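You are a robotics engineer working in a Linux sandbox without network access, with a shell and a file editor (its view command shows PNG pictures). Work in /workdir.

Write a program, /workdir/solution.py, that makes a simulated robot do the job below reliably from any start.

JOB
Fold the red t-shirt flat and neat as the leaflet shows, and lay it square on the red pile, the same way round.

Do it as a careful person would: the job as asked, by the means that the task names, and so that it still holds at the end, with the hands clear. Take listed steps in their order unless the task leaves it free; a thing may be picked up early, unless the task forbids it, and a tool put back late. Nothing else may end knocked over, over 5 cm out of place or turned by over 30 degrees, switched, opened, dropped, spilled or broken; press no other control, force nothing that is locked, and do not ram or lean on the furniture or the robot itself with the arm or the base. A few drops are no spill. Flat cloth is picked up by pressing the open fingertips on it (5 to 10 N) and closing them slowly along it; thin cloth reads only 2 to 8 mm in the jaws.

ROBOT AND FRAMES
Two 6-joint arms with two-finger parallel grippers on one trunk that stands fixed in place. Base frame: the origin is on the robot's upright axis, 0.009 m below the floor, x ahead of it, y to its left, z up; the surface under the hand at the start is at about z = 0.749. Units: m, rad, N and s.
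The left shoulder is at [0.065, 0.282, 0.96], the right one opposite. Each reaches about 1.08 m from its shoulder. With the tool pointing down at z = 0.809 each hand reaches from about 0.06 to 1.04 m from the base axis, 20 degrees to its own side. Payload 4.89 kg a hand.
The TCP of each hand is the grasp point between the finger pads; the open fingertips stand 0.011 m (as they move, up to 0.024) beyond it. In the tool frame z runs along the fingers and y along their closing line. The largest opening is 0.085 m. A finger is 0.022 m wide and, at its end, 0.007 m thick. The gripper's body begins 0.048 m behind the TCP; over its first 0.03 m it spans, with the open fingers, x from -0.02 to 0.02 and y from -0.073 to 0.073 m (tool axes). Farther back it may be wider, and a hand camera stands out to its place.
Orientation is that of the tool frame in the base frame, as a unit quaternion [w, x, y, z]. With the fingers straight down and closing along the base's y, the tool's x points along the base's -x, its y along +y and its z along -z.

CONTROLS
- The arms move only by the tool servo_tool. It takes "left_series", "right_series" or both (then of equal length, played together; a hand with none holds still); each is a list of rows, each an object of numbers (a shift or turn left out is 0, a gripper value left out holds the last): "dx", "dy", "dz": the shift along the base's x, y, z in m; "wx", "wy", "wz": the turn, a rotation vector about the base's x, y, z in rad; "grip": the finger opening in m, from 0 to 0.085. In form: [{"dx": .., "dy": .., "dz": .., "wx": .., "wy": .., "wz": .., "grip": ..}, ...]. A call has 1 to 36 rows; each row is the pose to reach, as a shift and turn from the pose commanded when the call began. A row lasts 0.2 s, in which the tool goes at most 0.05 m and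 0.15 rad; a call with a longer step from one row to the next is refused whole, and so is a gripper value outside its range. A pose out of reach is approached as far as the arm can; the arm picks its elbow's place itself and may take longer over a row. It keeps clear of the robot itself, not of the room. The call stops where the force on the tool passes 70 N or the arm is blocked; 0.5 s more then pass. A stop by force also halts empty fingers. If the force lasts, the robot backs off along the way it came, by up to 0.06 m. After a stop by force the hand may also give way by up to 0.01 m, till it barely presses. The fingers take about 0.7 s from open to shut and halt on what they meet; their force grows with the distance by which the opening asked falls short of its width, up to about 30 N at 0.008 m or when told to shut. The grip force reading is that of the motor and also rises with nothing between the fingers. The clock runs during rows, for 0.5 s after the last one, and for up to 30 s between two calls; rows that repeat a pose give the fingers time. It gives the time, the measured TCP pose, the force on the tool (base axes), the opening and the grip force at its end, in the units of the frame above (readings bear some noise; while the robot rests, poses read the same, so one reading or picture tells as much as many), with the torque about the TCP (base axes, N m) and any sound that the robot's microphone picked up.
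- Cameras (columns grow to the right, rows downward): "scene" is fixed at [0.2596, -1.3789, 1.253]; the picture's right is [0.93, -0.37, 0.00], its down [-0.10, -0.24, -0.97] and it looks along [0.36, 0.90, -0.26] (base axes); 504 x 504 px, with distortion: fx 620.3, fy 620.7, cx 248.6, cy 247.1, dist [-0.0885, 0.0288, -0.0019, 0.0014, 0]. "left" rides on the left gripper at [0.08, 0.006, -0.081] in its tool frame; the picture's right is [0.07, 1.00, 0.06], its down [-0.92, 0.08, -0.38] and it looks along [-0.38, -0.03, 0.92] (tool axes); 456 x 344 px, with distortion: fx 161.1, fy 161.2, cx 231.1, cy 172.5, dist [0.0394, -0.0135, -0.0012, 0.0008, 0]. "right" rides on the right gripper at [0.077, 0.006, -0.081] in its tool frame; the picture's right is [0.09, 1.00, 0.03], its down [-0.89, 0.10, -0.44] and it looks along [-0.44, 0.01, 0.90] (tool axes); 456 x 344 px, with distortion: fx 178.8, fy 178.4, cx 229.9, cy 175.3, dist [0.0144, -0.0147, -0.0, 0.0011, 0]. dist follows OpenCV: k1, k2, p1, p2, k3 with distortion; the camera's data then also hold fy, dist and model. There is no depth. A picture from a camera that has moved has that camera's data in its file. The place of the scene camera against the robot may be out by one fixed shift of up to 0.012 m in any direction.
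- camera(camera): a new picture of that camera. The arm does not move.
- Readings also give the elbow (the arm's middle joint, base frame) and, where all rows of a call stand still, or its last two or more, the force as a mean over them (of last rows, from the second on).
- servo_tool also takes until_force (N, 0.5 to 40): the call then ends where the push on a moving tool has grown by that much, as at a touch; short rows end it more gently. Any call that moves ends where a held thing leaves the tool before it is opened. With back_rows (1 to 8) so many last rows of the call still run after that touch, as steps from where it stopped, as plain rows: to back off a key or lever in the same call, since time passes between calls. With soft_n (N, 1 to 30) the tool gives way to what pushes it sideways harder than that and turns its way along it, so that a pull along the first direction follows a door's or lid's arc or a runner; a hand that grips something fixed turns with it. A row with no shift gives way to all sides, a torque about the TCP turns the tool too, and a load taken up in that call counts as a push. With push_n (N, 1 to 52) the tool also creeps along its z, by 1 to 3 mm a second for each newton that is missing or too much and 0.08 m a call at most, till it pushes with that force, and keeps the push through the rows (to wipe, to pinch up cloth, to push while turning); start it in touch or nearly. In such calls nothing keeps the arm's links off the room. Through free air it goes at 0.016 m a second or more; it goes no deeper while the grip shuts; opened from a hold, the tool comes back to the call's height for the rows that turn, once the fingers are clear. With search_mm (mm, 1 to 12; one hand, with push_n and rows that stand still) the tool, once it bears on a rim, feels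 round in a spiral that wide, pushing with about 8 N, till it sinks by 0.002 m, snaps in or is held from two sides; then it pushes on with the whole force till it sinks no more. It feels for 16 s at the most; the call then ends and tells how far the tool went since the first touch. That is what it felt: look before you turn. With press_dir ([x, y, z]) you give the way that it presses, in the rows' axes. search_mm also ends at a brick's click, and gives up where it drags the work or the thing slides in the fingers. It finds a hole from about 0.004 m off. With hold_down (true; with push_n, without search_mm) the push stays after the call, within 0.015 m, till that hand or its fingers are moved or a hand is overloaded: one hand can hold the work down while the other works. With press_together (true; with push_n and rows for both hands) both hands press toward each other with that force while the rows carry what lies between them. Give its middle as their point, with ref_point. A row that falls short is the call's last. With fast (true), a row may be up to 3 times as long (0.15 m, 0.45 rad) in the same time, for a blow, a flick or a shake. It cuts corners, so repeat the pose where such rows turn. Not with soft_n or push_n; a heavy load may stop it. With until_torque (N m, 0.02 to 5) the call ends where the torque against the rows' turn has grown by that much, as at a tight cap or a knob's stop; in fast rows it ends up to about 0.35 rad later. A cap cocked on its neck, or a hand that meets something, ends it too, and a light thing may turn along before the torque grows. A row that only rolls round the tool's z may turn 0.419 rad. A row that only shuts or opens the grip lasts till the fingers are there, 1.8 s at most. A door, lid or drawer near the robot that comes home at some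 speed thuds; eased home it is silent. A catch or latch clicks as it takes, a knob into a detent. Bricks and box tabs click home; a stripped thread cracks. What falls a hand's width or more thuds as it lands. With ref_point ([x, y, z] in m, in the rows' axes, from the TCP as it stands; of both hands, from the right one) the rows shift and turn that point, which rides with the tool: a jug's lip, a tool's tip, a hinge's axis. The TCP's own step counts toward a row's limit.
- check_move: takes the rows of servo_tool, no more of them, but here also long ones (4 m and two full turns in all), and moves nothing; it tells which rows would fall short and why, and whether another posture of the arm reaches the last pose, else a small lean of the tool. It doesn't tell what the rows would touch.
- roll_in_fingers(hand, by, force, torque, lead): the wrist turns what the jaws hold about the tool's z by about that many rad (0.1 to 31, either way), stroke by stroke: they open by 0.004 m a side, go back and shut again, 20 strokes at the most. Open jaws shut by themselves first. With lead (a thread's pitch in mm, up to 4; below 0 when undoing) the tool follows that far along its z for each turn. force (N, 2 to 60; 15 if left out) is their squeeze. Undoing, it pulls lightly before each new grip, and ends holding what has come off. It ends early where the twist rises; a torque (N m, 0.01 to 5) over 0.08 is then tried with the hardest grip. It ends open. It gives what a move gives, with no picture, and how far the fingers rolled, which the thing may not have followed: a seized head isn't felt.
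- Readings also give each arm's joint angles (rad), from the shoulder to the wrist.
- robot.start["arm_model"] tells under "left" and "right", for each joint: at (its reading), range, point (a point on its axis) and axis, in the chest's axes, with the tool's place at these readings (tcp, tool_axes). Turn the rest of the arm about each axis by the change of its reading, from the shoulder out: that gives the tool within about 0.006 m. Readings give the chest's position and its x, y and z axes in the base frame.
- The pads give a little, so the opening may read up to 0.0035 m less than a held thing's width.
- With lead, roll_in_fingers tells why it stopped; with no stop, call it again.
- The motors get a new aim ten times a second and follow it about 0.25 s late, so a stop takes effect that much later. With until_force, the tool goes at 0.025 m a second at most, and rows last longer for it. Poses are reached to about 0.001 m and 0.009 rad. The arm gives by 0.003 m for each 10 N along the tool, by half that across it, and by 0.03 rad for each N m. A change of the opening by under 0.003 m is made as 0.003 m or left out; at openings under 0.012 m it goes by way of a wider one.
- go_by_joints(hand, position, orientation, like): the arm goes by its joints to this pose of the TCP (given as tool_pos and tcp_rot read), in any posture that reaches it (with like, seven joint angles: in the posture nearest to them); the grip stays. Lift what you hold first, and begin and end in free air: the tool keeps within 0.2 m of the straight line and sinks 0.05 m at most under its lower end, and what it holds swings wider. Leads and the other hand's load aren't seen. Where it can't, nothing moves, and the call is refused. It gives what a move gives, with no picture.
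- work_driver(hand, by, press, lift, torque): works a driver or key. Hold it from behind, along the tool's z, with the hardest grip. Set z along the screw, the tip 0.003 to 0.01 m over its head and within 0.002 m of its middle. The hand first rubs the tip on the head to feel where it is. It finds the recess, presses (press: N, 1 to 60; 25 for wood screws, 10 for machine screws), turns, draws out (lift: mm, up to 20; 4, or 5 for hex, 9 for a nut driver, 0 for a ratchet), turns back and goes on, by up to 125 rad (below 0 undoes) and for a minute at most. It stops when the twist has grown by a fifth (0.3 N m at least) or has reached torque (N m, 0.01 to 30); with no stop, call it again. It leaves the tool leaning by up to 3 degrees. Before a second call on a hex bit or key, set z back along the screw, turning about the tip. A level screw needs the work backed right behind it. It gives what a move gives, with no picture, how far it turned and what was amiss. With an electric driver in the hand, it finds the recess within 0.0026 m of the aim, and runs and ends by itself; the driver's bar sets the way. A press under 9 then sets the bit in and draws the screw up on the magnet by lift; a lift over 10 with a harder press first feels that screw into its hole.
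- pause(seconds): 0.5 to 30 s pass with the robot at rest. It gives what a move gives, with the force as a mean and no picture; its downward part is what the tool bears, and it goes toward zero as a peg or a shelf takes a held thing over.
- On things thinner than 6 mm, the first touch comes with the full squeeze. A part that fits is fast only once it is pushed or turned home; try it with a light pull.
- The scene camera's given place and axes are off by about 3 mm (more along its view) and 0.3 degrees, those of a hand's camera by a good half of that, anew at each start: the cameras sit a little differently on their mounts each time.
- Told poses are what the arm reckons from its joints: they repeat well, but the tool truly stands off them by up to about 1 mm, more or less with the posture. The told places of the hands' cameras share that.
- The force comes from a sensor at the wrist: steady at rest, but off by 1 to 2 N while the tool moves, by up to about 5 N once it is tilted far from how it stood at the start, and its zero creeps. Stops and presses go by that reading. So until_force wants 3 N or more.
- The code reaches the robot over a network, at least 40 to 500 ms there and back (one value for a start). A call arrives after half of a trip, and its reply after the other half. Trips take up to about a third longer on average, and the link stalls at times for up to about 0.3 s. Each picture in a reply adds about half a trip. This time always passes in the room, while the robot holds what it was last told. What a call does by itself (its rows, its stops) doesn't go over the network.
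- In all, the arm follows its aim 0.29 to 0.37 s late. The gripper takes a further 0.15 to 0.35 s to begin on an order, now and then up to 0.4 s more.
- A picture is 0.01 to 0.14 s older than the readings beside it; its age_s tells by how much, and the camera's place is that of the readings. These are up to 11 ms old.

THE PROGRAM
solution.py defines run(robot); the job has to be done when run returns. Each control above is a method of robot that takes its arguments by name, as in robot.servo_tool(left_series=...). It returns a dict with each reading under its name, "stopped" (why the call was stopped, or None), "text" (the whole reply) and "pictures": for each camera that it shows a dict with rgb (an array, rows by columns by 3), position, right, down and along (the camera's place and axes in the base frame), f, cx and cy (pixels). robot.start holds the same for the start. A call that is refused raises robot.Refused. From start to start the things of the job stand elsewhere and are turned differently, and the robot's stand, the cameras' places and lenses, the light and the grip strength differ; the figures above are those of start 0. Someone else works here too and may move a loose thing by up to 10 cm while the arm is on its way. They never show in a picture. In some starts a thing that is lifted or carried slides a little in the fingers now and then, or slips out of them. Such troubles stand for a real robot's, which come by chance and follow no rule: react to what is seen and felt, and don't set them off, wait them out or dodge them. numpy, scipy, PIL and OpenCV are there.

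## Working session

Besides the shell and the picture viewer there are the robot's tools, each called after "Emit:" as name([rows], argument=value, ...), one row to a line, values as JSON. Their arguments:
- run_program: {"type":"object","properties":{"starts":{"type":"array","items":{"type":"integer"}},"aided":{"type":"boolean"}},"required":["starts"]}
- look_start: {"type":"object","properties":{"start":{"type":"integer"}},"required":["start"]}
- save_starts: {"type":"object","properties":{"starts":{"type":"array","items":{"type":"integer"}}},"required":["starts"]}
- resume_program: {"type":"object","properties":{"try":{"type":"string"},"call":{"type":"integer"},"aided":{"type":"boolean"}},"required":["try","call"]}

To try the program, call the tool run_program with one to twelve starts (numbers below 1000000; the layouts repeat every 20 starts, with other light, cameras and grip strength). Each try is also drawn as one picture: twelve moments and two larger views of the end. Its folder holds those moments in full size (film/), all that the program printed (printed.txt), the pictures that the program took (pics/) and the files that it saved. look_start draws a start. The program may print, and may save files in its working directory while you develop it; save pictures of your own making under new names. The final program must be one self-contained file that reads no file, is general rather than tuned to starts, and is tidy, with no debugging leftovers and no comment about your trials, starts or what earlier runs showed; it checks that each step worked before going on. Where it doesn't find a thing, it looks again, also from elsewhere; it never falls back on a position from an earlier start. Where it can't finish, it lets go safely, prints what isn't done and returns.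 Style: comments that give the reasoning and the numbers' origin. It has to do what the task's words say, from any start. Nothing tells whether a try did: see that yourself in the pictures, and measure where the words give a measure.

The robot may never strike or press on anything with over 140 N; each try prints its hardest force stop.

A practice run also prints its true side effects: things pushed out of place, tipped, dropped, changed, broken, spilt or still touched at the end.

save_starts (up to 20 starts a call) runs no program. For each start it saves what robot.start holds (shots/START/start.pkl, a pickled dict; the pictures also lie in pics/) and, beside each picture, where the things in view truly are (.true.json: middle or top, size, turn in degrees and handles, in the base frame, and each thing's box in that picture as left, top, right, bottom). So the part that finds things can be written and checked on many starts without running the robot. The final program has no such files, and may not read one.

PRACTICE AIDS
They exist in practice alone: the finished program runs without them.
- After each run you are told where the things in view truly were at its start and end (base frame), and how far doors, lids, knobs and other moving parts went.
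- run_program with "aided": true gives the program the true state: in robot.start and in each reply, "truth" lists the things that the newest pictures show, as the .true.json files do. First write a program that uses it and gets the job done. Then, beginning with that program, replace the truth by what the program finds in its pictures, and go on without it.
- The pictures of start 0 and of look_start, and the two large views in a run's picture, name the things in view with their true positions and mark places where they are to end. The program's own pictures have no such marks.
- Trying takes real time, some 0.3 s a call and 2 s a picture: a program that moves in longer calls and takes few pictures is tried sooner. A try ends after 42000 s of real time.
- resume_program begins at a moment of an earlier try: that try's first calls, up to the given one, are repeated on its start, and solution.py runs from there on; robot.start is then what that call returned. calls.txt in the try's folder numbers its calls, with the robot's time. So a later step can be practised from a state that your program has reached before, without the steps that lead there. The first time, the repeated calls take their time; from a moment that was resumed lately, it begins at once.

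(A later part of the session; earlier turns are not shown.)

```bash
cd /workdir && sed -n 1,360p src/g_job.py
```

```text
# ---------------------------------------------------------------- handling cloth

HELD_WIDTH = 0.001             # empty jaws read 0; the task gives 2 mm at least for cloth
WHOLE_CREASE = 0.005           # all eight layers read 6 to 7.5 mm in the jaws, four under 4 mm
HOVER = 0.13                   # clears the heap and shows the camera the cloth below
BRISK = 0.08                   # m a row, for lifting
DOWN = [0, 0, -1]


class Fingers:
    """Pressing, pinching and letting go."""

    def __init__(self, hands, scout):
        self.hands, self.scout, self.room = hands, scout, hands.room

    def holding(self):
        return [hand for hand in HANDS if HELD_WIDTH < self.hands.width(hand) < 0.028]

    def touching_height(self, pose, opening, thickness):
        """A pose's height when the higher finger meets the cloth or the lower one the table."""
        tool_x, tool_y, tool_z = np.abs(rotation_of(pose)[2])
        return (self.room.z + max(thickness - tool_y * opening / 2, tool_y * (opening / 2 + 0.007))
                + 0.011 * tool_x - tip_rise(opening) * tool_z)

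    def press(self, sight, plan, opening, thickness, force):
        """Set the open fingertips on the cloth, after a last look that it has not been moved."""
        hands = self.hands
        poses = {hand: track[0].copy() for hand, track in plan.items()}
        _, above = self.scout.planner.plan([[raised(pose, HOVER)] for pose in poses.values()],
                                           pressed=(), orders=[tuple(plan)], held=True)
        hands.go({hand: track[0] for hand, track in above.items()}, opening, plan)
        if sight and not all(self.scout.still_there(sight, hand, plan[hand][0][:2]) for hand in poses):
            raise Setback('the shirt is no longer where it was seen')
        unloaded = {hand: hands.force(hand)[2] for hand in poses}
        for pose in poses.values():
            pose[2] = self.touching_height(pose, opening, thickness) - 0.001
        hands.follow({hand: [raised(pose, 0.025), pose] for hand, pose in poses.items()}, [ROW_SHIFT, 0.013])
        for rows in (3, 3, 5, 8, 12, 20):
            if all(hands.force(hand)[2] - unloaded[hand] > 2.5 for hand in poses):
                return
            hands.play({hand: np.array([hands.pose[hand]] * rows) for hand in poses}, push_n=force, press_dir=DOWN)
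        raise Setback('the fingertips met nothing')

    def pinch(self, sight, plan, layers, opening=PINCH_OPENING):
        """Take the cloth's edge at the start of each hand's track.

        One finger presses on the cloth and stays there while the other, just clear of the
        table, sweeps the edge up against it. So the rest of the shirt does not move. With no
        sight of an edge, both fingers close on the spot between them.
        """
        hands = self.hands
        sweeps = dict.fromkeys(plan, np.zeros(6))
        for hand, track in plan.items() if sight else ():
            closing = rotation_of(track[0])[:, 1]
            inward = np.sign(np.diff(sight.depth(track[0][:2] + np.outer((-0.02, 0.02), closing[:2]))))
            sweeps[hand] = np.r_[inward * closing * opening / 2, 0, 0, 0]
        self.press(sight, plan, opening, layers * LAYER, PRESS_N)
        # The fingers lag the arm by about a row.
        shut, moved = np.array([[0, 0, 1, 2, 3, 4, 5, 5], [0, 0, 0, 1, 2, 3, 4, 5]]) / 5
        hands.play({hand: hands.pose[hand] + np.outer(moved, sweeps[hand]) for hand in plan},
                   opening * (1 - shut), push_n=PRESS_N, press_dir=DOWN)
        self.check_hold(plan)

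    def slide(self, sight, plan, thickness, force):
        """Press on something with the fingers wide apart and take it along the tracks."""
        hands = self.hands
        self.press(sight, plan, WIDE_OPEN, thickness, force)
        level = {}
        for hand, track in plan.items():
            heights = np.array([self.touching_height(pose, WIDE_OPEN, thickness) for pose in track])
            level[hand] = np.c_[track[:, :2], hands.pose[hand][2] + heights - heights[0], track[:, 3:]][1:]
        hands.follow(level, 0.02, push_n=force, press_dir=DOWN)
        hands.follow({hand: hands.arms[hand].drawn_in([raised(hands.pose[hand], 0.08)]) for hand in plan})

    def check_hold(self, plan):
        if set(self.holding()) != set(plan):
            raise Setback('a hand has no cloth in it')

    def let_go(self, holders, opening=0.03):
        """Open at least that far and draw the fingers back along themselves, then up."""
        hands = self.hands
        tracks = {hand: hands.arms[hand].drawn_in([hands.pose[hand], *withdrawn(hands.pose[hand])]) for hand in holders}
        hands.follow(tracks, [ROW_SHIFT, 0.023, ROW_SHIFT], np.clip(max(map(hands.width, holders)), opening, WIDE_OPEN))


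def stages_of(plan, first, last=None):
    return {hand: track[first:last] for hand, track in plan.items()}


class Shirt:
    """What is remembered about the shirt from one look to the next."""

    def __init__(self):
        self.frame = None          # where it was last laid
        self.laid_by = None        # 'tips' or 'hem'
        self.hem_lays = 0          # since the last shake
        self.fetches = 0           # slides since it was last lifted
        self.setbacks = 0          # in a row


class Skill:
    """A part of the job. All parts share the robot and what is known of the room and the shirt."""

    def __init__(self, fingers, shirt):
        self.fingers, self.shirt, self.scout = fingers, shirt, fingers.scout
        self.hands, self.room, self.planner = fingers.hands, fingers.room, fingers.scout.planner

    def collar_hangs(self, frame):
        """Whether the collar is too far over the table's rim for the hem to be laid on it."""
        return self.room.table.outside(frame.world((TOP, 0))) > 0.03


# ---------------------------------------------------------------- sliding the shirt within reach

SLIDE_COST = 6.0               # what it is worth not to have to shift the shirt or the pile
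LONGEST_PUSH = 0.22            # flat cloth buckles when 0.27 m of it are pushed ahead of the fingers


class Slider(Skill):
    """The skill that the others build on: where a step is out of reach, the shirt is slid first."""

    def slide_plan(self, outline, frames):
        """How to press on a shirt so that it follows these frames without buckling, or None."""
        room, planner, rim = self.room, self.planner, outline[::8]
        passed = np.array([frame.world(rim) for frame in frames])
        if room.clear(passed[1:]).min() < -0.01 or room.hanging(passed[1:]).max() > OVERHANG + 0.02:
            return None
        settings = dict(pressed=range(len(frames)))
        closings = np.radians([90, 45, 135, 0])
        if np.linalg.norm(rim - rim.mean(0), axis=1).max() < 0.18:
            return planner.best([(0, 0, closing) for closing in closings],
                                lambda closing: [slide_track(frames, room.z, rim.mean(0), closing)], **settings)[1]
        spots = rim.mean(0) + lattice(*[np.arange(-0.28, 0.29, 0.04)] * 2).reshape(-1, 2)
        spots = spots[[cv2.pointPolygonTest(rim.astype(np.float32), tuple(spot), True) > 0.05 for spot in spots]]
        if len(spots) < 2:
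            return None
        tracks = np.array([[slide_track(frames, room.z, spot, closing) for closing in closings] for spot in spots])
        left, right = (planner.alone(hand, tracks, **settings) for hand in HANDS)
        # For each spot and bit of the rim: how far that is pushed ahead of it, or borne along beside it.
        way = angle_of((frames[2].local(passed[3]) - frames[2].local(passed[1])).T)
        ahead, aside = (dot(rim - spots[:, None], heading(angle).T) for angle in (way, way + np.pi / 2))
        burdens = np.maximum(ahead, 0.7 * np.abs(aside))
        options = []
        for k, j in itertools.permutations(range(len(spots)), 2):
            burden, crossed = np.minimum(burdens[k], burdens[j]).max(), (spots[j] - spots[k]) @ frames[2].axes[:, 1]
            if burden < LONGEST_PUSH and np.linalg.norm(spots[k] - spots[j]) > 0.15:
                options.append((left[k].min() + right[j].min(), 40 * burden + 5 * crossed,
                                [tracks[k, left[k].argmin()], tracks[j, right[j].argmin()]]))
        return planner.best(options, lambda pair: pair, tries=4, **settings)[1]

    def slide_goals(self, frame, outline, step, worth=IMPOSSIBLE, **settings):
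        """Places for the shirt where a step costs less than `worth`, the way there included; best first."""
        room, planner, pivot = self.room, self.planner, outline.mean(0)
        # An open shirt wrinkles when it is turned; creases stiffen a folded one.
        limpness = 12 if cv2.contourArea(outline.astype(np.float32)) > 0.62 * SHIRT_AREA else 2.5
        goals = {}
        for turn in np.radians(sorted(range(-168, 181, 12), key=abs)):
            if len(goals) > 2 and limpness * abs(turn) > min(goals.values()):
                break
            places, costs = room.places(outline, [frame.angle + turn])
            costs += [limpness * abs(turn) + 8 * np.linalg.norm(at.world(pivot) - frame.world(pivot)) for at in places]
            places, costs = places[costs < worth], costs[costs < worth]
            cost, _, place = planner.best(zip(planner.step_costs(places, step, **settings), costs, places),
                                          lambda place: step(place, room.z), tries=5, **settings)
            if cost < min(worth, IMPOSSIBLE):
                goals[place] = cost
        return sorted(goals, key=goals.get)

    def bring_within_reach(self, sight, frame, outline, step, pile=None, **settings):
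        """Slide the shirt as far toward a good place for a step as the hands can go with it.
        `pile` is where the pile is going to stand then. Gives the shirt's new frame, or None."""
        pivot = outline.mean(0)
        with self.room.imagine(pile=pile or self.room.pile):
            goals = self.slide_goals(frame, outline, step, **settings)
        for some in (goals[:3], goals[3:]):
            for share, goal in itertools.product((1, 0.6, 0.35, 0.2), some):
                frames = on_the_way(frame, goal, np.linspace(0, share, 5), pivot)
                plan = self.slide_plan(outline, frames)
                if plan:
                    self.fingers.slide(sight, plan, LAYER * min(2 * SHIRT_AREA / sight.area, 8), 5)
                    self.scout.shirt_at = frames[-1].world(pivot)
                    return frames[-1]
        return None

    def fetch(self, sight, step):
        """Slide a shirt that is not yet in order, if a few slides have not been spent on that already.

        `step` gets the frame that takes points of the table to where their cloth would then be.
        """
        shirt = self.shirt
        shirt.fetches += 1
        moved = shirt.fetches < 5 and self.bring_within_reach(sight, UNMOVED, sight.rim, step)
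        if moved and shirt.frame:
            shirt.frame = Frame(moved.world(shirt.frame.centre), shirt.frame.angle + moved.angle)
        return bool(moved)

    def slide_for(self, sight, state, step, **settings):
        """Slide the shirt, folded as far as `state` says, toward where a step can be done.
        False if there is no such place."""
        frame = self.bring_within_reach(sight, self.shirt.frame, folded_outline(*state), step, **settings)
        self.shirt.frame = frame or self.shirt.frame
        return bool(frame)


# ---------------------------------------------------------------- spreading it face down

SHAKEN_OUTLINE = resample(np.array([(-TOP, 0.29), (TOP - 0.05, HALF_WIDTH), (TOP - 0.05, -HALF_WIDTH), (-TOP, -0.29)]))
ASKEW = (0, 0.4, -0.4)         # how far a corner may be pinched off its best line, in rad


class Spreader(Slider):
    """Shakes the heap out till the hem shows, and lays the shirt down by that."""

    def __init__(self, fingers, shirt):
        super().__init__(fingers, shirt)
        self.chance = np.random.default_rng(0)

    def tips(self, sight):
        """Pairs of places to take a crumpled shirt by, best first: sharp corners far apart.

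        A corner beside the print is part of the chest, not of a cuff or the hem. What hung
        lowest in the last shake is a true end of the shirt, and taking it brings a new shape.
        Chance has a say, so that a choice that has failed is not made for ever.
        """
        found = []
        for k, angle, inward in sight.corners(widest=np.radians(148)):
            on_chest = (np.linalg.norm(sight.pizza - sight.rim[k], axis=1) < 0.045).sum() > 20
            found.append((sight.rim[k] + 1.2 * BITE * inward, inward, 0.05 * angle + 0.1 * on_chest))
        pairs = [[np.array(part) for part in zip(*pair)] for pair in itertools.combinations(found, 2)]

        def dislike(pair):
            spots, _, flaws = pair
            novelty = self.chance.uniform(0, 0.1 * self.shirt.setbacks)
            if self.shirt.laid_by == 'tips':
                novelty += self.shirt.frame.local(spots)[:, 0].max() + self.chance.uniform(0, 0.06)
            return flaws.sum() - np.linalg.norm(spots[0] - spots[1]) - novelty

        return [pair[:2] for pair in sorted(pairs, key=dislike)]

    def lift(self, sight, plan, layers, frame, by):
        """Pinch the shirt and carry it to where it hangs free, ready to be laid out in a frame."""
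        self.fingers.pinch(sight, plan, layers)
        self.shirt.frame, self.shirt.laid_by, self.shirt.fetches = frame, by, 0
        self.scout.shirt_at = frame.centre
        self.hands.follow(stages_of(plan, 1, 5), [0.02, BRISK, BRISK, BRISK])
        self.fingers.check_hold(plan)

    def shaking_places(self, span):
        """Options for laying down a shirt that hangs from two tips this far apart."""
        room, planner = self.room, self.planner
        frames, further = room.places(SHAKEN_OUTLINE, room.headings(15))
        rough = planner.step_costs(frames, lambda frame, z: lay_tracks(frame, z, span), pressed=())
        frames, further, rough = (part[rough < IMPOSSIBLE] for part in (frames, further, rough))
        # What trails some 0.3 m behind the hands is to be taken next.
        further += np.minimum(20, planner.step_costs(frames, lambda frame, z: take_tracks(
            frame, z, [(0.08, 0.17), (0.08, -0.17)], [(-1, 0)] * 2)))
        # It should also hang over the table, in case it slips, and have room to turn out wide.
        outposts = [(-0.1, 0.3), (-0.1, -0.3), (TOP + 0.06, 0)]
        further += [20 * np.maximum(0.08 - room.free(frame.world(outposts)), 0).sum()
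                    + 2 * abs(frame.axes[1] @ unit(frame.centre)) for frame in frames]
        return list(zip(rough, further, frames))

    def shake_out(self, sight):
        """Take two tips, pull the cloth taut between them and lay it down again."""
        hands, planner, z = self.hands, self.planner, self.room.z
        for rank, (spots, inward) in enumerate(self.tips(sight)[:6]):
            take = take_tracks(UNMOVED, z, spots, inward)
            if planner.plan(take, turns=ASKEW)[0] > IMPOSSIBLE:
                if rank == 0 and self.fetch(sight, lambda moved, z: take_tracks(moved, z, spots, inward)):
                    return
                continue
            span, line = max(np.linalg.norm(spots[0] - spots[1]) - 0.02, 0.33), angle_of(spots[0] - spots[1])
            options = [(rough, further + 0.5 * abs(wrap(frame.angle + order * np.pi / 2 - line)), (frame, order))
                       for rough, further, frame in self.shaking_places(span) for order in (1, -1)]
            _, plan, option = planner.best(options, lambda option: shake_tracks(take[::option[1]], option[0], z, span),
                                           turns=ASKEW)
            if plan:
                break
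        else:
            return self.hang_from_one_hand(sight)
        self.shirt.hem_lays = 0
        self.lift(sight, plan, 3, option[0], 'tips')
        hands.follow(stages_of(plan, 5, 6), 0.005, until_force=4)
        # The cloth takes about 130 N a metre, so 24 mm less leaves 1 N of pull.
        span = np.linalg.norm((hands.pose['left'] - hands.pose['right'])[:2]) - 0.024
        tracks = np.array(lay_tracks(self.shirt.frame, z, span))
        tracks[..., 3] = [track[5:9, 3] for track in plan.values()]
        hands.follow(planner.demand(tracks, pressed=(), orders=[tuple(plan)], held=True))
        self.fingers.let_go(plan)

    def hang_from_one_hand(self, sight):
        """For a shirt that two hands cannot take."""
        options = [(0, angle, take_tracks(UNMOVED, self.room.z, [sight.rim[k] + 1.2 * BITE * inward], [inward]))
                   for k, angle, inward in sight.corners(widest=np.radians(170))]
        plan = self.planner.best(options, lambda tracks: tracks, turns=ASKEW)[1]
        if not plan:
            raise GiveUp('the shirt is out of reach')
        self.fingers.pinch(sight, plan, 3)
        self.trail(*plan)

    def trail(self, hand):
        """Lay a shirt that hangs from one hand down at length, where both its ends can be taken."""
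        room, planner = self.room, self.planner
        frames, further = room.places(resample(Frame((0, 0), 0, (0.64, 0.24)).corners()), room.headings(30))
        further += np.minimum(20, planner.step_costs(frames, lambda frame, z: take_tracks(
            frame, z, [(TOP, 0), (-TOP, 0)], [(-1, 0), (1, 0)])))
        _, plan, frame = planner.best([(0, cost, frame) for cost, frame in zip(further, frames)],
                                      lambda frame: lay_tracks(frame, room.z, 0)[:1],
                                      tries=100, pressed=(), orders=[(hand,)])
        if not plan:
            raise GiveUp('there is no place within reach to lay the shirt down')
        self.shirt.laid_by, self.shirt.hem_lays, self.shirt.fetches = None, 0, 0
        self.scout.shirt_at = frame.centre
        self.hands.go({hand: plan[hand][0]}, None, plan)
        self.hands.follow(stages_of(plan, 1))
        self.fingers.let_go(plan)

    def folding_places(self, angles):
        """Options for laying the shirt by its hem, with what the steps that follow would cost there."""
        room, planner = self.room, self.planner
        frames, narrow = room.places(OUTLINE, angles)
        rough = planner.step_costs(frames, lay_tracks, pressed=())
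        frames, narrow, rough = (part[rough < IMPOSSIBLE] for part in (frames, narrow, rough))
        # With the collar pointing the pile's way, the arms would cross in turning the shirt over.
        narrow += [SLIDE_COST * (frame.axes[0] @ room.pile.axes[0] > 0.15) for frame in frames]
        steps = [(functools.partial(side_tracks, side=side), side_skews(side)) for side in (1, -1)]
        steps += [(hem_tracks, {}), (lift_tracks, {})]
        # A step that is out of reach costs a slide, which suits the shirt less while it lies open.
        most = SLIDE_COST * np.array([4, 4, 1, 1])
        least = np.outer([self.collar_hangs(frame) for frame in frames], most * [0, 0, 1, 0])
        costs = np.transpose([planner.step_costs(frames, step, **how) for step, how in steps]).clip(least, most)
        # The rough costs ignore the other arm, so the promising places are planned in full.
        best = np.inf
        for k in np.argsort(rough + narrow + costs.sum(1)):
            if rough[k] + narrow[k] + costs[k].sum() < best + 1.5:
                planned = [planner.plan(step(frames[k], room.z), **how)[0] for step, how in steps]
                costs[k] = np.clip(planned, least[k], most)
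                best = min(best, rough[k] + narrow[k] + costs[k].sum())
        return list(zip(rough, narrow + costs.sum(1), frames))

    def lay_by_hem(self, sight, hem):
        """Take the hem's corners, let the shirt hang and lay it face down."""
        planner, z = self.planner, self.room.z
        lying = Frame(hem.mean(0), angle_of(hem[1] - hem[0]) + np.pi / 2)
        up, left = lying.axes
        spots = np.array([within_edges(sight, corner + BITE * (up - side * left), side * left, -up)
                          for corner, side in zip(hem, (1, -1))])
        way = -1 if sight.shows_front(lying) else 1

        def tracks(frame, inward, moved=UNMOVED):
            return joined(take_tracks(moved, z, spots, inward @ lying.axes)[::way],
                          lay_tracks(frame, z, closing=inward * [way, 1]), 2)

        angles, places = self.room.headings(15), []
        handy = way * up @ heading(angles) > -0.3
        for some in (angles[handy], angles[~handy]):
            found = self.folding_places(some)
            places += found
```

```bash
cd /workdir && sed -n 360,690p src/g_job.py
```

```text
            places += found
            # A corner that is taken from its side can be reached further off, but lies less smooth afterwards.
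            options = [(rough, further + extra + 1 - way * up @ frame.axes[0], (frame, inward))
                       for rough, further, frame in found for extra, inward in ((0, FROM_HEM), (2, FROM_SIDES))]
            _, plan, option = planner.best(options, lambda option: tracks(*option))
            if plan:
                self.shirt.hem_lays += 1
                self.lift(sight, plan, 2, option[0], 'hem')
                self.hands.follow(stages_of(plan, 5))
                return self.fingers.let_go(plan)
        frame = planner.best(places, lambda frame: lay_tracks(frame, z), pressed=())[2]
        if not frame:
            raise GiveUp('too little of the table is within reach to spread the shirt')
        if not self.fetch(sight, lambda moved, z: tracks(frame, FROM_SIDES, moved)):
            self.shake_out(sight)


# ---------------------------------------------------------------- folding it

# How far the shirt is folded: which sides are in, and whether the hem is up.
FLAT, SIDES_IN, HALVED = ((), False), ((1, -1), False), ((1, -1), True)
STATES = (FLAT, ((1,), False), ((-1,), False), SIDES_IN, HALVED)


class Folder(Slider):
    """The leaflet's three folds."""

    def recognise(self, sight):
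        """How far the shirt is folded, or None if it is not in order.

        A well laid shirt fits within 22 mm, and a twisted one not within 50. A flat one in
        between is worth laying once more.
        """
        shirt = self.shirt
        best = (0.035, None, shirt.frame)
        for state in STATES if shirt.laid_by == 'hem' else ():
            outline = folded_outline(*state)
            if abs(sight.area / cv2.contourArea(outline.astype(np.float32)) - 1) < 0.25:
                frame, misfit = sight.fit(outline, shirt.frame, self.room.table)
                if misfit < best[0]:
                    best = (misfit, state, frame)
        misfit, state, shirt.frame = best
        return None if state == FLAT and misfit > 0.026 and shirt.hem_lays < 2 else state

    def fold(self, sight, plan, layers):
        self.fingers.pinch(sight, plan, layers)
        try:
            self.hands.follow(stages_of(plan, 1), 0.035)
            self.fingers.check_hold(plan)
        except Setback:
            # Taking back what is still held leaves the shirt as it lay.
            self.hands.follow({hand: track[1::-1] for hand, track in plan.items()}, 0.035)
            raise
        self.fingers.let_go(plan)

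    def fold_side(self, sight, done):
        room, frame = self.room, self.shirt.frame
        sides = [side for side in (1, -1) if side not in done]
        # A corner that hangs over the table's rim cannot be pinched.
        plans = [self.planner.plan(side_tracks(frame, room.z, side, sight, 7, bool(done)), **side_skews(side))
                 for side in sides if room.table.outside(frame.world(HALF_OUTLINE[:3] * [1, side])).max() < 0]
        cost, plan = min(plans, key=lambda plan: plan[0], default=(IMPOSSIBLE, None))
        if cost < IMPOSSIBLE:
            self.fold(sight, plan, 2)
        elif not any(self.slide_for(sight, (done, False), functools.partial(side_tracks, side=side), **side_skews(side))
                     for side in sides):
            raise GiveUp('a side of the shirt cannot be brought within reach')

    def fold_hem(self, sight):
        cost, plan = self.planner.plan(hem_tracks(self.shirt.frame, self.room.z, sight, 7))
        if cost < IMPOSSIBLE and not self.collar_hangs(self.shirt.frame):
            self.fold(sight, plan, 4)
        elif not self.slide_for(sight, SIDES_IN, hem_tracks):
            raise GiveUp('the hem cannot be brought within reach')


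# ---------------------------------------------------------------- laying it on the pile

TOE_IN = np.radians(15)
PILE_SIZE = (0.244, 0.215)     # round its widest parts
NEAT = 0.018                   # the leaflet's limit for the distance from the pile's edges
PUSH_OPENING = 0.075           # wide, so that the pile turns square to the two fingertips


class Stacker(Slider):
    """Turns the folded shirt over onto the pile. A pile that only one hand reaches is drawn
    nearer for that, and afterwards pushed back."""

    def __init__(self, fingers, shirt):
        super().__init__(fingers, shirt)
        self.home = None           # where the pile belongs, once it has been drawn nearer

    def transfer_tracks(self, frame, z, sight=None):
        lifts = lift_tracks(frame, z, sight)
        span = np.linalg.norm((lifts[0][-1] - lifts[1][-1])[:2])
        return joined(lifts, pile_tracks(self.room.pile, z + self.room.pile_height, span))

    def transfer_plan(self, sight):
        """Fingers that swing apart while they hold the crease work the inner flaps out of the
        fold. So they turn toward each other after the pinch, and keep that lean if they can."""
        tracks = self.transfer_tracks(self.shirt.frame, self.room.z, sight)
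        plain = self.planner.demand(tracks)
        inward = tracks[::-1, :, :2] - tracks[:, :, :2]
        inward /= np.linalg.norm(inward, axis=-1, keepdims=True)
        gained = TOE_IN * (np.arange(tracks.shape[1]) > 0)
        needed = dot(np.array(list(plain.values()))[..., 4:], inward) - gained
        # Stages 6 and 7 lie over the pile's far edge, where an arm may have to lean in order to reach.
        at_pinch = np.maximum(needed[:, 0], needed[:, 6:8].max(1) - np.radians(5))
        tracks[..., 4:] += (at_pinch[:, None] + gained)[..., None] * inward
        cost, plan = self.planner.plan(tracks)
        return plan if cost < IMPOSSIBLE else plain

    def put_on_pile(self, sight):
        """True once the shirt is on the pile; False if it had to be slid first."""
        hands, room = self.hands, self.room
        self.scout.measure_pile(sight)
        drawing, stand = self.pile_stand()
        with room.imagine(pile=stand):
            cost = self.planner.plan(self.transfer_tracks(self.shirt.frame, room.z, sight))[0]
        cost += IMPOSSIBLE * (stand.outside(sight.rim).min() < 0.005)
        worth = cost - SLIDE_COST
        if worth > SLIDE_COST / 2 and self.slide_for(sight, HALVED, self.transfer_tracks, pile=stand, worth=worth):
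            return False
        if cost > IMPOSSIBLE:
            raise GiveUp('the folded shirt cannot be brought within reach')
        if drawing:
            self.home = self.home or room.pile
            self.fingers.slide(None, drawing, room.pile_height, 10)
            room.pile = stand
            self.scout.measure_pile(sight)
        plan = self.transfer_plan(sight)
        self.fingers.pinch(sight, plan, 4, CREASE_OPENING)
        if min(map(hands.width, plan)) < WHOLE_CREASE:
            raise Setback('a hand has missed some layers of the crease')
        self.shirt.laid_by = None
        hands.follow(stages_of(plan, 1, 3))
        self.fingers.check_hold(plan)
        hands.follow(stages_of(plan, 3), [ROW_SHIFT] * 4 + [0.035] * 3 + [0.02])
        self.fingers.let_go(plan)
        return True

    def pile_stand(self):
        """The plan that draws the pile to where both hands reach over it, or None if it can stay; and that place."""
        room, planner, pile = self.room, self.planner, self.room.pile
        top = room.z + room.pile_height
        staying = planner.plan(pile_tracks(pile, top), pressed=())[0]
        if staying < SLIDE_COST:
            return None, pile
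        goals = [Frame(pile.centre + shift, pile.angle, pile.size)
                 for shift in lattice(*[np.arange(-0.44, 0.45, 0.02)] * 2).reshape(-1, 2)]
        goals = [goal for goal in goals if room.table.outside(goal.corners()).max() < -0.02
                 and room.leaflet.outside(resample(goal.corners())[::10]).min() > 0.03]
        costs = planner.step_costs(goals, lambda goal, z: pile_tracks(goal, top), pressed=())
        effort = np.array([2 + 20 * np.linalg.norm(goal.centre - pile.centre) for goal in goals])
        options = [(planner.plan(pile_tracks(goals[k], top), pressed=())[0] + effort[k], goals[k])
                   for k in np.argsort(costs + effort)[:60]]
        options = [(0, cost + 300 * self.left_over(goal), goal) for cost, goal in options if cost < IMPOSSIBLE]
        cost, plan, goal = planner.best(options, lambda goal: [slide_track(on_the_way(pile, goal, (0, 0.5, 1)), top)],
                                        pressed=range(3), turns=(0, 0.7, -0.7))
        if min(cost, staying) >= IMPOSSIBLE:
            raise GiveUp('the pile is out of reach for two hands')
        return (plan, goal) if cost < staying else (None, pile)

    def next_push(self, pile, home):
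        """The plan that pushes the pile toward its home, square to one side, and where it then stands; or None."""
        room = self.room
        missing = -home.local(pile.centre)
        for axis in np.argsort(-np.abs(missing)):
            way, by = np.sign(missing[axis]) * home.axes[axis], min(abs(missing[axis]), 0.15)
            if by < 0.016:
                break
            goal = Frame(pile.centre + by * way, home.angle, pile.size)
            # The fingers slant, which keeps the gripper off the shirt on top. Their tips meet the
            # second shirt from below, well above the table, so they may set out from beyond its rim.
            side = pile.centre - home.size[axis] / 2 * way
            track = [pose_at(side + along * way, room.z + height, left_of(way), LET_GO_LEAN * way)
                     for along, height in ((-0.045, HOVER), (-0.045, 0.016), (by, 0.016))]
            with room.imagine(pile=goal, table=Frame(room.table.centre, room.table.angle, room.table.size + 0.2)):
                cost, plan = self.planner.plan([track], pressed=(1, 2))
            if cost < IMPOSSIBLE:
                return plan, goal
        return None

    def left_over(self, stand):
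        """How far from its home the pile would end, if it were pushed back from a stand."""
        home = self.home or self.room.pile
        with self.room.imagine(pile_height=self.room.pile_height + FOLDED_HEIGHT):
            while push := self.next_push(stand, home):
                stand = push[1]
        return np.linalg.norm(stand.centre - home.centre)

    def push_home(self):
        """Give the pile the next push that it needs. True if it needs none."""
        hands, room = self.hands, self.room
        self.scout.measure_pile()
        push = self.next_push(room.pile, self.home)
        if not push:
            if np.linalg.norm(room.pile.centre - self.home.centre) > 0.04:
                raise GiveUp('no hand reaches the side that has to be pushed')
            return True
        plan, goal = push
        hands.go({hand: track[0] for hand, track in plan.items()}, PUSH_OPENING, plan)
        hands.follow(stages_of(plan, 1), [0.03, 0.012])
        room.pile = goal
        self.fingers.let_go(plan, WIDE_OPEN)
        return False

    def lies_neatly(self):
        """Whether the shirt on the pile shows its print in the middle and upright, and nothing juts out."""
        bare = self.room.pile
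        try:
            pile, pizza = self.scout.sight_pile()
            jut = Frame((0, 0), 0, PILE_SIZE).outside(self.scout.silhouette()).max()
        except Setback:
            return False
        shift = np.abs(bare.local(pizza.mean(0)) - bare.local(self.scout.pile_print.mean(0))).max()
        print(f'On the pile: the print is {shift * 1000:.0f} mm off, the cloth juts out by {jut * 1000:.0f} mm.')
        return shift < 0.025 and jut < NEAT and abs(wrap(pile.angle - bare.angle)) < np.radians(10)

    def take_off_pile(self):
        """Lift the shirt off the pile again by its middle. Gives the hand that holds it."""
        room = self.room
        track = [pose_at(room.pile.centre, room.z + room.pile_height + up, room.pile.axes[1]) for up in (0, 0.3)]
        plan = self.planner.demand([track], turns=(0, 0.8, -0.8))
        self.fingers.pinch(None, plan, room.pile_height / LAYER, CREASE_OPENING)
        self.hands.follow(stages_of(plan, 1))
        return next(iter(plan))


# ---------------------------------------------------------------- the whole job

MOST_STEPS = 60                # six steps do it if nothing goes wrong
MOST_SETBACKS = 10             # in a row


class Job:
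    def __init__(self, robot):
        self.room, self.shirt = Room(), Shirt()
        self.hands = Hands(robot, self.room)
        self.scout = Scout(self.hands, Planner(self.hands.arms, self.room))
        self.fingers = Fingers(self.hands, self.scout)
        self.spreader, self.folder, self.stacker = (
            skill(self.fingers, self.shirt) for skill in (Spreader, Folder, Stacker))

    def step(self):
        """Look at the shirt and do what it needs next. True once it lies neatly on the pile."""
        shirt = self.shirt
        if self.scout.pile_print is None:
            self.scout.survey()
        sight = self.scout.sight_shirt()
        if not sight:
            if self.scout.feel_pile() < self.room.pile_height + LAYER:
                raise GiveUp('the shirt is neither on the table nor on the pile')
            return self.accept_or_take_back()
        state = self.folder.recognise(sight)
        if shirt.setbacks > 4:
            self.spreader.shake_out(sight)
        elif not state or state != HALVED and sight.shows_front(Frame(shirt.frame.world((-TOP, 0)), shirt.frame.angle)):
            # What two lays by the hem have not straightened is twisted, and a third would not help.
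            hem = sight.hem() if shirt.hem_lays < 2 + bool(state) else None
            if hem is None:
                self.spreader.shake_out(sight)
            else:
                self.spreader.lay_by_hem(sight, hem)
        elif state == HALVED:
            return self.stacker.put_on_pile(sight) and self.accept_or_take_back()
        elif state == SIDES_IN:
            self.folder.fold_hem(sight)
        else:
            self.folder.fold_side(sight, state[0])
        return False

    def accept_or_take_back(self):
        """True if the shirt lies neatly on the pile; if not, it goes back onto the table."""
        height = self.room.pile_height + FOLDED_HEIGHT
        with self.room.imagine(pile_height=height):
            holder = None if self.stacker.lies_neatly() else self.stacker.take_off_pile()
        if holder:
            self.spreader.trail(holder)
        else:
            self.room.pile_height = height
        return not holder

    def put_down(self):
        """Lay whatever is still held on the free part of the table and let go of it."""
        hands, room = self.hands, self.room
        high = [hand for hand in self.fingers.holding()
                if hands.pose[hand][2] > room.z + 0.06 or room.free(hands.pose[hand]) < 0]
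        keeper = max(high, key=hands.width, default=None)
        self.fingers.let_go([hand for hand in HANDS if hand != keeper])
        if keeper:
            self.spreader.trail(keeper)
        return True

    def rest(self):
        self.hands.go({hand: self.hands.home(hand) for hand in HANDS}, WIDE_OPEN)
        return True

    def persist(self, what, step):
        """Repeat a step till it reports its end, freeing the hands after each setback. False if it never does."""
        shirt, why = self.shirt, 'it took too many steps'
        shirt.setbacks = 0
        for _ in range(MOST_STEPS):
            try:
                if shirt.setbacks:
                    self.put_down()
                if step():
                    return True
                shirt.setbacks = 0
            except (Setback, GiveUp) as trouble:
                shirt.setbacks += 1
                if isinstance(trouble, GiveUp) or shirt.setbacks > MOST_SETBACKS:
                    why = trouble
                    break
                print('Trying again:', trouble)
        print(f'Not done: {what} ({why}).')
        return False


def run(robot):
    job = Job(robot)
    if job.persist('folding the shirt and laying it on the pile', job.step):
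        print('The shirt lies folded on the pile.')
    else:
        job.persist('laying down what was held', job.put_down)
    if job.stacker.home:
        job.persist('putting the pile back', job.stacker.push_home)
    job.persist('taking the hands away', job.rest)
```

```bash
cd /workdir && cat src/d_shirt.py src/e_scout.py src/dev.py src/x2.py
```

```text
# ---------------------------------------------------------------- the shirt in the pictures
#
# The shirt's frame has its origin in the middle of the body and its first axis toward the
# collar. The outline was measured on the shirt lying flat.

LENGTH, HALF_WIDTH = 0.486, 0.171
TOP = LENGTH / 2
HALF_OUTLINE = np.array([(-TOP, HALF_WIDTH),                 # corner of the hem
                         (TOP - 0.197, HALF_WIDTH),          # armpit
                         (TOP - 0.197, 0.218),               # lower corner of the cuff
                         (TOP - 0.117, 0.264),               # upper corner of the cuff
                         (TOP - 0.050, 0.150),               # shoulder
                         (TOP, 0.050),                       # side of the collar
                         (TOP - 0.008, 0.025)])              # back of the neck
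OUTLINE = resample(np.vstack([HALF_OUTLINE, HALF_OUTLINE[::-1] * [1, -1]]))
SHIRT_AREA = cv2.contourArea(OUTLINE.astype(np.float32))
FOLDED_SIZE = (0.228, 0.2)     # half the length less what the crease takes up; the leaflet's width
FOLDED_HEIGHT = 0.025
TAPER = 0.025


def crease(along):
    """How far a side crease lies from the middle. The creases close in toward the hem, because the
    narrow flaps there unroll by some 2 cm when the folded shirt is turned over."""
    return 0.098 + TAPER * along


def folded_outline(sides, halved=False):
    """The outline with these sides (1: left, -1: right) folded in, and the hem up if halved."""
    along, across = OUTLINE.T
    for side in sides:
        across = side * np.minimum(side * across, crease(along.clip(0) if halved else along))
    # The hem fills in a part of the shoulders' slope.
    return resample(np.c_[(along + 0.018).clip(0.007, TOP) if halved else along, across])


def sleeveless(points):
    """An outline cut off at the shoulders: a sleeve that lies turned in is folded away just as well."""
    widest = np.where(points[:, 0] > 0, HALF_OUTLINE[4, 1], np.inf)
    return np.c_[points[:, 0], points[:, 1].clip(-widest, widest)]


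class Sight:
    """The shirt as seen from above."""

    def __init__(self, grid, mask, printed):
        self.grid, self.mask = grid, mask
        self.rim = grid.outline(mask)
        self.centre = grid.xy[mask].mean(0)
        self.area = mask.sum() * grid.cell ** 2
        self.depths = grid.cell * np.where(mask, ndimage.distance_transform_edt(mask) - 0.5,
                                           0.5 - ndimage.distance_transform_edt(~mask))
        self.pizza, self.letters = (grid.xy[(self.depths > -0.015) & part] for part in printed)

    def depth(self, points):
        """How far points lie inside the rim."""
        pixels = (np.atleast_2d(points) - self.grid.origin) / self.grid.cell
        return ndimage.map_coordinates(self.depths, pixels.T[::-1], order=1, mode='nearest')

    def edge(self, point, outward):
        """Where the line through a point leaves the cloth, as near that point as it does."""
        steps = np.arange(-0.08, 0.08, 0.001)
        inside = self.depth(point + steps[:, None] * outward) > 0
        leaves = steps[:-1][inside[:-1] & ~inside[1:]]
        if not len(leaves):
            raise Setback('an edge of the shirt is not where it should be')
        return point + leaves[np.abs(leaves).argmin()] * outward

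    def corners(self, arm=0.026, widest=np.radians(130)):
        """Where the rim juts out: its index there, the angle, and the direction into the cloth."""
        steps = round(arm / RIM_STEP)
        ahead, behind = (np.roll(self.rim, k, 0) - self.rim for k in (-steps, steps))
        angles = (angle_of(behind.T) - angle_of(ahead.T)) % (2 * np.pi)
        sharpest = angles == ndimage.minimum_filter1d(angles, 2 * steps + 1, mode='wrap')
        return [(k, angles[k], heading(angle_of(ahead[k]) + angles[k] / 2))
                for k in np.flatnonzero(sharpest & (angles < widest))]

    def hem(self):
        """The two corners of the hem, or None: a straight edge as long as the shirt is wide,
        from which both sides leave at right angles."""
        best = (1, None)
        for (first, *_), (second, *_) in itertools.permutations(self.corners(0.04), 2):
            rim = np.roll(self.rim, -first, 0)
            last = (second - first) % len(rim)
            along, inward = Frame(rim[0], angle_of(rim[last] - rim[0])).local(rim).T
            if last + 90 < len(rim):
                width = along[last]
                sides = np.r_[along[-45:], along[last:last + 45] - width]
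                flaw = max(abs(width - 2 * HALF_WIDTH + 0.015) / 0.05, np.abs(inward[:last]).max() / 0.04,
                           np.abs(sides).max() / 0.04, 0.06 / max(min(inward[-45], inward[last + 45]), 1e-3))
                if flaw < best[0]:
                    best = (flaw, rim[[0, last]])
        return best[1]

    def shows_front(self, hem):
        """Whether the print's lettering shows, which lies half way up the front.

        A collar end that has flopped over onto the back shows print too, but with the pizza
        nearer the hem. The counted part of the lettering covers some 550 cells.
        """
        up, across = hem.local(self.letters).T
        in_place = (np.abs(up - TOP) < 0.03) & (np.abs(np.abs(across) - 0.05) < 0.02)
        return in_place.sum() - (hem.local(self.pizza)[:, 0] < TOP - 0.03).sum() > 200

    def fit(self, outline, guess, table):
        """The shirt's frame if it has this outline, and the worst misfit either way.

        What hangs over the table's rim is left out.
        """
        def on_table(points):
            return points[table.outside(frame.world(points)) < -0.012]

        body, frame = sleeveless(outline), guess
        shift = self.rim[table.outside(self.rim) < -0.012].mean(0) - guess.world(on_table(outline).mean(0))
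        frame = Frame(guess.centre + shift, guess.angle)
        for scale in (0.02, 0.004):
            firm = on_table(outline[(body == outline).all(1)][::3])
            place = optimize.least_squares(lambda place: self.depth(Frame(place[:2], place[2]).world(firm)),
                                           np.r_[frame.centre, frame.angle], loss='cauchy', f_scale=scale, x_scale=(1, 1, 5)).x
            frame = Frame(place[:2], place[2])
        seen = sleeveless(frame.local(self.rim))
        return frame, max(cKDTree(one).query(on_table(other))[0].max() for one, other in ((body, seen), (seen, body)))


def find_pile(picture, z, near):
    """The pile's footprint, its first axis toward the collar, and the cells of its print; or None.

    The pizza slice points away from the collar, so its cells are skewed that way.
    """
    grid = Grid(near, 0.34, 0.002)
    colours, shown = grid.draw(picture, z)
    if shown.mean() < 0.2:
        return None
    colours = balanced(colours, shown)
    red = ndimage.binary_opening(cloth(colours) & shown, iterations=2)
    found = blobs(ndimage.binary_opening(ndimage.binary_fill_holes(red), iterations=6), 0.035 / grid.cell ** 2)
    for blob in sorted(found, key=lambda blob: np.linalg.norm(grid.xy[blob].mean(0) - near))[:1]:
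        slices = blobs(ndimage.binary_fill_holes(yellow(colours, red & blob)), 0.002 / grid.cell ** 2)
        centre, size, degrees = cv2.minAreaRect(grid.xy[blob].astype(np.float32))
        if slices and max(size) < 0.31 and shown[ndimage.binary_dilation(blob, iterations=3)].all():
            cells = grid.xy[max(slices, key=np.sum)]
            quarter = min(range(4), key=lambda k: np.mean(
                ((cells - cells.mean(0)) @ heading(np.radians(degrees + 90 * k))) ** 3))
            return Frame(centre, wrap(np.radians(degrees + 90 * quarter)), np.roll(size, quarter)), cells
    return None


# ---------------------------------------------------------------- finding the things

PINCH_OPENING = 0.044
CLOTH_HEIGHT = 0.004           # the level of a flat shirt's rim: two layers


class Scout:
    """Looks and feels, and keeps the room's description up to date."""

    def __init__(self, hands, planner):
        self.hands, self.planner, self.room = hands, planner, hands.room
        self.shirt_at = self.pile_print = None

    def locate(self, pictures, overview):
        """Note where the table, the leaflet, the heap and the pile are. False if one is missing."""
        room = self.room
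        shirts = find_shirts(pictures, room.z)
        if len(shirts) < 2:
            return False
        table = find_table([*pictures, overview], room.z, shirts[0])
        leaflet = find_leaflet([*pictures, overview], room.z, table)
        shirts = find_shirts(pictures, room.z, table)
        if len(shirts) < 2 or not leaflet:
            return False
        room.table, room.leaflet = table, leaflet
        self.shirt_at, room.pile = shirts[0], Frame(shirts[1], table.angle, (0.28, 0.28))
        return True

    def survey(self):
        """Look around from above the leaflet's height till all is found, then feel the heights."""
        hands, room = self.hands, self.room
        pictures = []
        for ahead, aside in ((0.5, 0.22), (0.68, 0.25), (0.95, 0.3), (0.6, 0.6), (1.0, 0.0)):
            hands.go({hand: hands.viewpoint(hand, np.array([ahead, aside * SIDE[hand] - 0.1]), 0.65,
                                            np.array([0.65, 0.3 * SIDE[hand] - 0.05]))[1] for hand in HANDS}, WIDE_OPEN)
            pictures += [hands.picture(hand) for hand in HANDS]
            if len(pictures) > 4:
                overview = hands.robot.camera(camera='scene')['pictures']['scene']
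                if self.locate(pictures, overview):
                    break
        else:
            raise GiveUp('the shirt, the pile and the leaflet were not all found')
        spots = room.spots(0.08)
        apart = np.linalg.norm(spots - self.shirt_at, axis=1)
        room.z = self.feel(spots[apart > 0.3], apart[apart > 0.3], room.z)
        self.locate(pictures, overview)
        room.pile_height = self.feel_pile()
        self.measure_pile()

    def feel(self, spots, dislike, rough_z):
        """The height of the surface, by a touch at the handiest of some spots."""
        tracks = np.array([[[pose_at(spot, rough_z + 0.03, (0, 1))]] for spot in spots])
        cost, plan = self.planner.plan(tracks[np.argmin(self.planner.rough_cost(tracks) + dislike)])
        if cost > IMPOSSIBLE:
            raise GiveUp('the table or the pile is out of reach')
        (hand, (pose,)), = plan.items()
        self.hands.go({hand: pose}, PINCH_OPENING)
        touched = self.hands.follow({hand: [raised(pose, -0.065)]}, 0.002, until_force=4)
        # A leaning finger touches with the corner of its 22 mm wide tip.
        lean = np.linalg.norm(pose[4:])
        z = self.hands.pose[hand][2] + tip_rise(PINCH_OPENING) - 0.011 * np.sin(lean)
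        self.hands.follow({hand: [raised(pose, 0.06)]})
        if not touched:
            raise Setback('no surface was felt where one was seen')
        return z

    def feel_pile(self):
        room = self.room
        return self.feel(room.pile.world([(0, 0), (-0.04, 0)]), [0, 0.1], room.z + room.pile_height) - room.z

    def sight_pile(self, shirt=None):
        """The pile's footprint and print. A shirt that was sighted is left out: close by, the two would merge."""
        room = self.room
        for height, back in ((0.48, 0), (0.6, 0.05), (0.7, 0.15)):
            picture = self.hands.look(room.pile.centre, height, room.pile.centre - back * room.table.axes[0])
            if shirt:
                picture = greyed(picture, shirt.rim, room.z + CLOTH_HEIGHT)
            found = find_pile(picture, room.z + room.pile_height - 0.005, room.pile.centre)
            if found:
                return found
        raise Setback('the pile was not recognised')

    def measure_pile(self, shirt=None):
        self.room.pile, self.pile_print = self.sight_pile(shirt)

    def silhouette(self):
        """The rim of the pile and of what lies on it, in the pile's frame. Each half is seen from
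        straight above its side, so that a flap that hangs down there shows as well."""
        room, pile = self.room, self.room.pile
        grid = Grid(pile.centre, 0.28, 0.002)
        halves = []
        for side in (1, -1):
            picture = self.hands.look(pile.world((0.02, side * pile.size[1] / 2)), 0.42)
            seen, _, _ = cloth_from_above(grid, [picture], room.z + room.pile_height - FOLDED_HEIGHT / 2,
                                          room.table.outside(grid.xy) < -0.005)
            if not seen.any():
                raise Setback('the pile is no longer where it was seen')
            rim = pile.local(grid.outline(ndimage.binary_opening(seen, iterations=2)))
            halves.append(rim[side * rim[:, 1] > 0])
        return np.vstack(halves)

    def pile_has_moved(self, pictures):
        """Whether half of the pile's pizza print is missing from its place, as after a shift of 3 cm."""
        room = self.room
        grid = Grid(room.pile.centre, 0.3, 0.004)
        within = room.table.outside(grid.xy) < -0.06
        _, count, printed = cloth_from_above(grid, pictures, room.z + room.pile_height, within)
        return grid.read((count > 0) & ~printed[0], self.pile_print).mean() > 0.5

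    def shirt_in(self, pictures):
        """The shirt in these pictures or None, and places at its rim that they do not show."""
        room = self.room
        grid = Grid(self.shirt_at, 0.6, 0.002)
        within = (room.table.outside(grid.xy) < 0.03) & (room.leaflet.outside(grid.xy) > 0)
        common, count, printed = cloth_from_above(grid, pictures, room.z + CLOTH_HEIGHT, within)
        common = ndimage.binary_opening(common & (room.pile.outside(grid.xy) > 0.012), iterations=2)
        found = blobs(ndimage.binary_fill_holes(common), 0.012 / grid.cell ** 2)
        if not found:
            return None, []
        mask = max(found, key=np.sum)
        return Sight(grid, mask, printed), grid.xy[ndimage.binary_dilation(mask, iterations=4) & (count == 0)]

    def sight_shirt(self):
        """The whole shirt, from above and from either side, so that only its footprint counts;
        or None if it is not on the table."""
        hands, table = self.hands, self.room.table
        for target in (self.shirt_at, *table.world([(-0.1, 0.3), (-0.1, 0), (0.15, 0.2)])):
            self.shirt_at = target
            pictures = [hands.look(target, 0.62)]
            sight, unseen = self.shirt_in(pictures)
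            if sight:
                break
        else:
            return None
        self.shirt_at = sight.centre
        radius = np.linalg.norm(sight.rim - sight.centre, axis=1).max()
        for hand in HANDS:
            over = sight.centre + [0, SIDE[hand] * min(radius + 0.03, 0.2)]
            pictures.append(hands.look(sight.centre, min(0.2 + 1.2 * radius, 0.55), over, [hand]))
        if self.pile_has_moved(pictures):
            with contextlib.suppress(Setback):      # the shirt may have fallen across it
                self.measure_pile()
        for _ in range(4):
            sight, unseen = self.shirt_in(pictures)
            if not sight:
                break
            if not len(unseen):
                self.shirt_at = sight.centre
                return sight
            pictures.append(hands.look(unseen[len(unseen) // 2], 0.55))
        raise Setback('the shirt could not be seen whole')

    def still_there(self, sight, hand, spot):
        """Whether the hand's camera shows the cloth around a spot as it was sighted."""
        grid = Grid(spot, 0.3, 0.002)
        colours, shown = grid.draw(self.hands.picture(hand), self.room.z + CLOTH_HEIGHT)
        depth = sight.grid.read(sight.depths, grid.xy)
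        bare = shown & (depth < 0) & (self.room.free(grid.xy) > 0)
        if bare.sum() < 1000:
            return True        # the other hand is in the way, and its own camera will tell
        seen = cloth(balanced(colours, bare))
        far = np.linalg.norm(grid.xy - spot, axis=-1)
        inside, beside = (seen[part][np.argsort(far[part])[:400]]
                          for part in (shown & (depth > 0.005), bare & (np.abs(depth + 0.011) < 0.005)))
        # High folds hide some of the table beside the rim, so that test is the milder one.
        return inside.sum() >= 0.9 * inside.size and beside.sum() <= 0.8 * beside.size

# ---------------- development only
import os, time, pickle, builtins
_LOG = open('log.txt', 'w')
def log(*a):
    with np.printoptions(precision=3, suppress=True, linewidth=200):
        builtins.print(*a, file=_LOG, flush=True)
try: START = int(os.getcwd().split('start')[-1].split('_')[0])
except ValueError: START = 0
class Spy:
    def __init__(s, robot):
        s.r = robot; s.start = robot.start; s.Refused = robot.Refused; s.n = 0; s.t0 = time.time(); s.truth = None; s.all = []; s.t = 0
    def camera(s, camera):
        r = s.r.camera(camera=camera); s.n += 1
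        s.all = r.get('truth', [])
        for t in s.all:
            if t['name'] == 'red t-shirt' and t != s.truth:
                new = s.truth is None or t['own_corners'] != s.truth['own_corners']
                s.truth = t
                if new: log(f'#{s.n}   truth', t['own_corners'], t['neck'], t['top_z'], t['lies_open'])
        return r
    def servo_tool(s, **k):
        import sys
        f = sys._getframe(1); names = []
        while f and len(names) < 2:
            if f.f_code.co_name not in ('play', 'follow'): names.append(f.f_code.co_name)
            f = f.f_back
        r = s.r.servo_tool(**k); s.n += 1
        if names[0] != 'go' or r['stopped']:
            log(f"#{s.n} [{time.time()-s.t0:.0f} t={r['time']} +{r['time']-s.t:.1f}] {names[0]}", *[f"{h[0]}:{np.round(r[h+'_tool_pos'],3).tolist()} F{r[h+'_ft_force']} w{r[h+'_width']} g{r[h+'_finger_force']}".replace(', ', ' ') for h in HANDS if h+'_series' in k], (r['stopped'] or '')[11:75])
        s.t = r['time']
        return r
    def __getattr__(s, name):
        s.n += 1
        return getattr(s.r, name)
_pic = Hands.picture
def _picture(self, hand):
    p = _pic(self, hand)
    os.makedirs('pk', exist_ok=True); pickle.dump(p, open(f'pk/{self.robot.n:03d}_{hand}.pkl', 'wb'))
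    return p
Hands.picture = _picture
def mvs(job, centre, z, name, hand='right'):
    h = job.hands; pics = []
    for d in ((0, 0), (0.1, 0.02), (0.02, 0.11), (-0.11, 0.03), (-0.02, -0.11)):
        pics.append(h.look(centre - [0.03, 0], z - job.room.z + 0.26, centre + d, [hand]))
    pickle.dump((pics, centre, z, h.robot.all), open(name + '.mvs', 'wb'))

def _trace(name):
    cls = next(c for c in (Slider, Spreader, Folder, Stacker, Job) if name in vars(c)); f = getattr(cls, name)
    def g(self, *a, **k):
        log(f'>> {name} cpu={time.process_time():.0f}')
        r = f(self, *a, **k)
        if name == 'bring_within_reach' and r: log('slide', a[1].centre, np.degrees(a[1].angle).round(), r.centre, np.degrees(r.angle).round())
        return r
    setattr(cls, name, g)
for _n in ('shake_out','hang_from_one_hand','fetch','lay_by_hem','bring_within_reach','fold_side','fold_hem','put_on_pile','put_down','trail','take_off_pile','push_home'): _trace(_n)
_fit = Sight.fit
def _f(self, outline, *a):
    frame, misfit = _fit(self, outline, *a); log('fit', np.ptp(outline, axis=0), round(misfit, 3), frame.centre, round(np.degrees(frame.angle), 1)); return frame, misfit
Sight.fit = _f
_tp = Stacker.transfer_plan
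def _t(self, sight):
    plan = _tp(self, sight); P = np.array(list(plan.values())); inw = P[::-1, :, :2] - P[:, :, :2]; inw /= np.linalg.norm(inw, axis=-1, keepdims=True)
    log('toe', round(self.planner.plan(self.transfer_tracks(self.shirt.frame, self.room.z, sight))[0], 1), np.degrees(dot(P[..., 4:], inw)).round().astype(int).tolist()); return plan
Stacker.transfer_plan = _t
_sight = Scout.sight_shirt
def _s(self):
    r = self.hands.robot
    s = _sight(self)
    if s: pickle.dump((self.room.z, s.rim, s.pizza, r.truth), open(f'pk/{r.n:03d}.sight', 'wb')); log('sight', r.n, s.centre, round(s.area, 4))
    self.count = getattr(self, 'count', 0) + 1
    if time.time() - r.t0 > LIMIT or self.count > 26: raise GiveUp('time')
    return s
Scout.sight_shirt = _s
def print(*a): log('PRINT', *a); builtins.print(str(a[-1])[-70:])
LIMIT = 5400
_pd = Job.put_down
def _p(self):
    self.fails = getattr(self, 'fails', 0) + 1
    for h in (*HANDS, 'scene'): self.hands.robot.camera(camera=h)
    if self.fails == 9: raise GiveUp('fails')
    return _pd(self)
Job.put_down = _p
_mp = Scout.measure_pile
def _m(self, *a):
    _mp(self, *a); r = self.room; f = lambda F: (F.centre, F.angle)
    log('pile', self.hands.robot.n, r.pile.centre, round(np.degrees(r.pile.angle), 1), r.pile.size, round(r.pile_height, 4), [(t['centre'], t['yaw'] + 90) for t in self.hands.robot.all if t['name'].startswith('folded')])
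    if not os.path.exists('room.pkl'): pickle.dump(dict(z=r.z, table=f(r.table), leaflet=f(r.leaflet), pile=f(r.pile), pile_height=r.pile_height, heap=(self.shirt_at, 0)), open('room.pkl', 'wb'))
Scout.measure_pile = _m
_rest = Job.rest
def _r(job):
    if job.room.pile_height > 0.075:
        job.hands.robot.camera(camera='scene')
        mvs(job, job.room.pile.centre, job.room.z + job.room.pile_height - FOLDED_HEIGHT, 'end')
    return _rest(job)
Job.rest = _r
_run = run
def run(robot): _run(Spy(robot))
```

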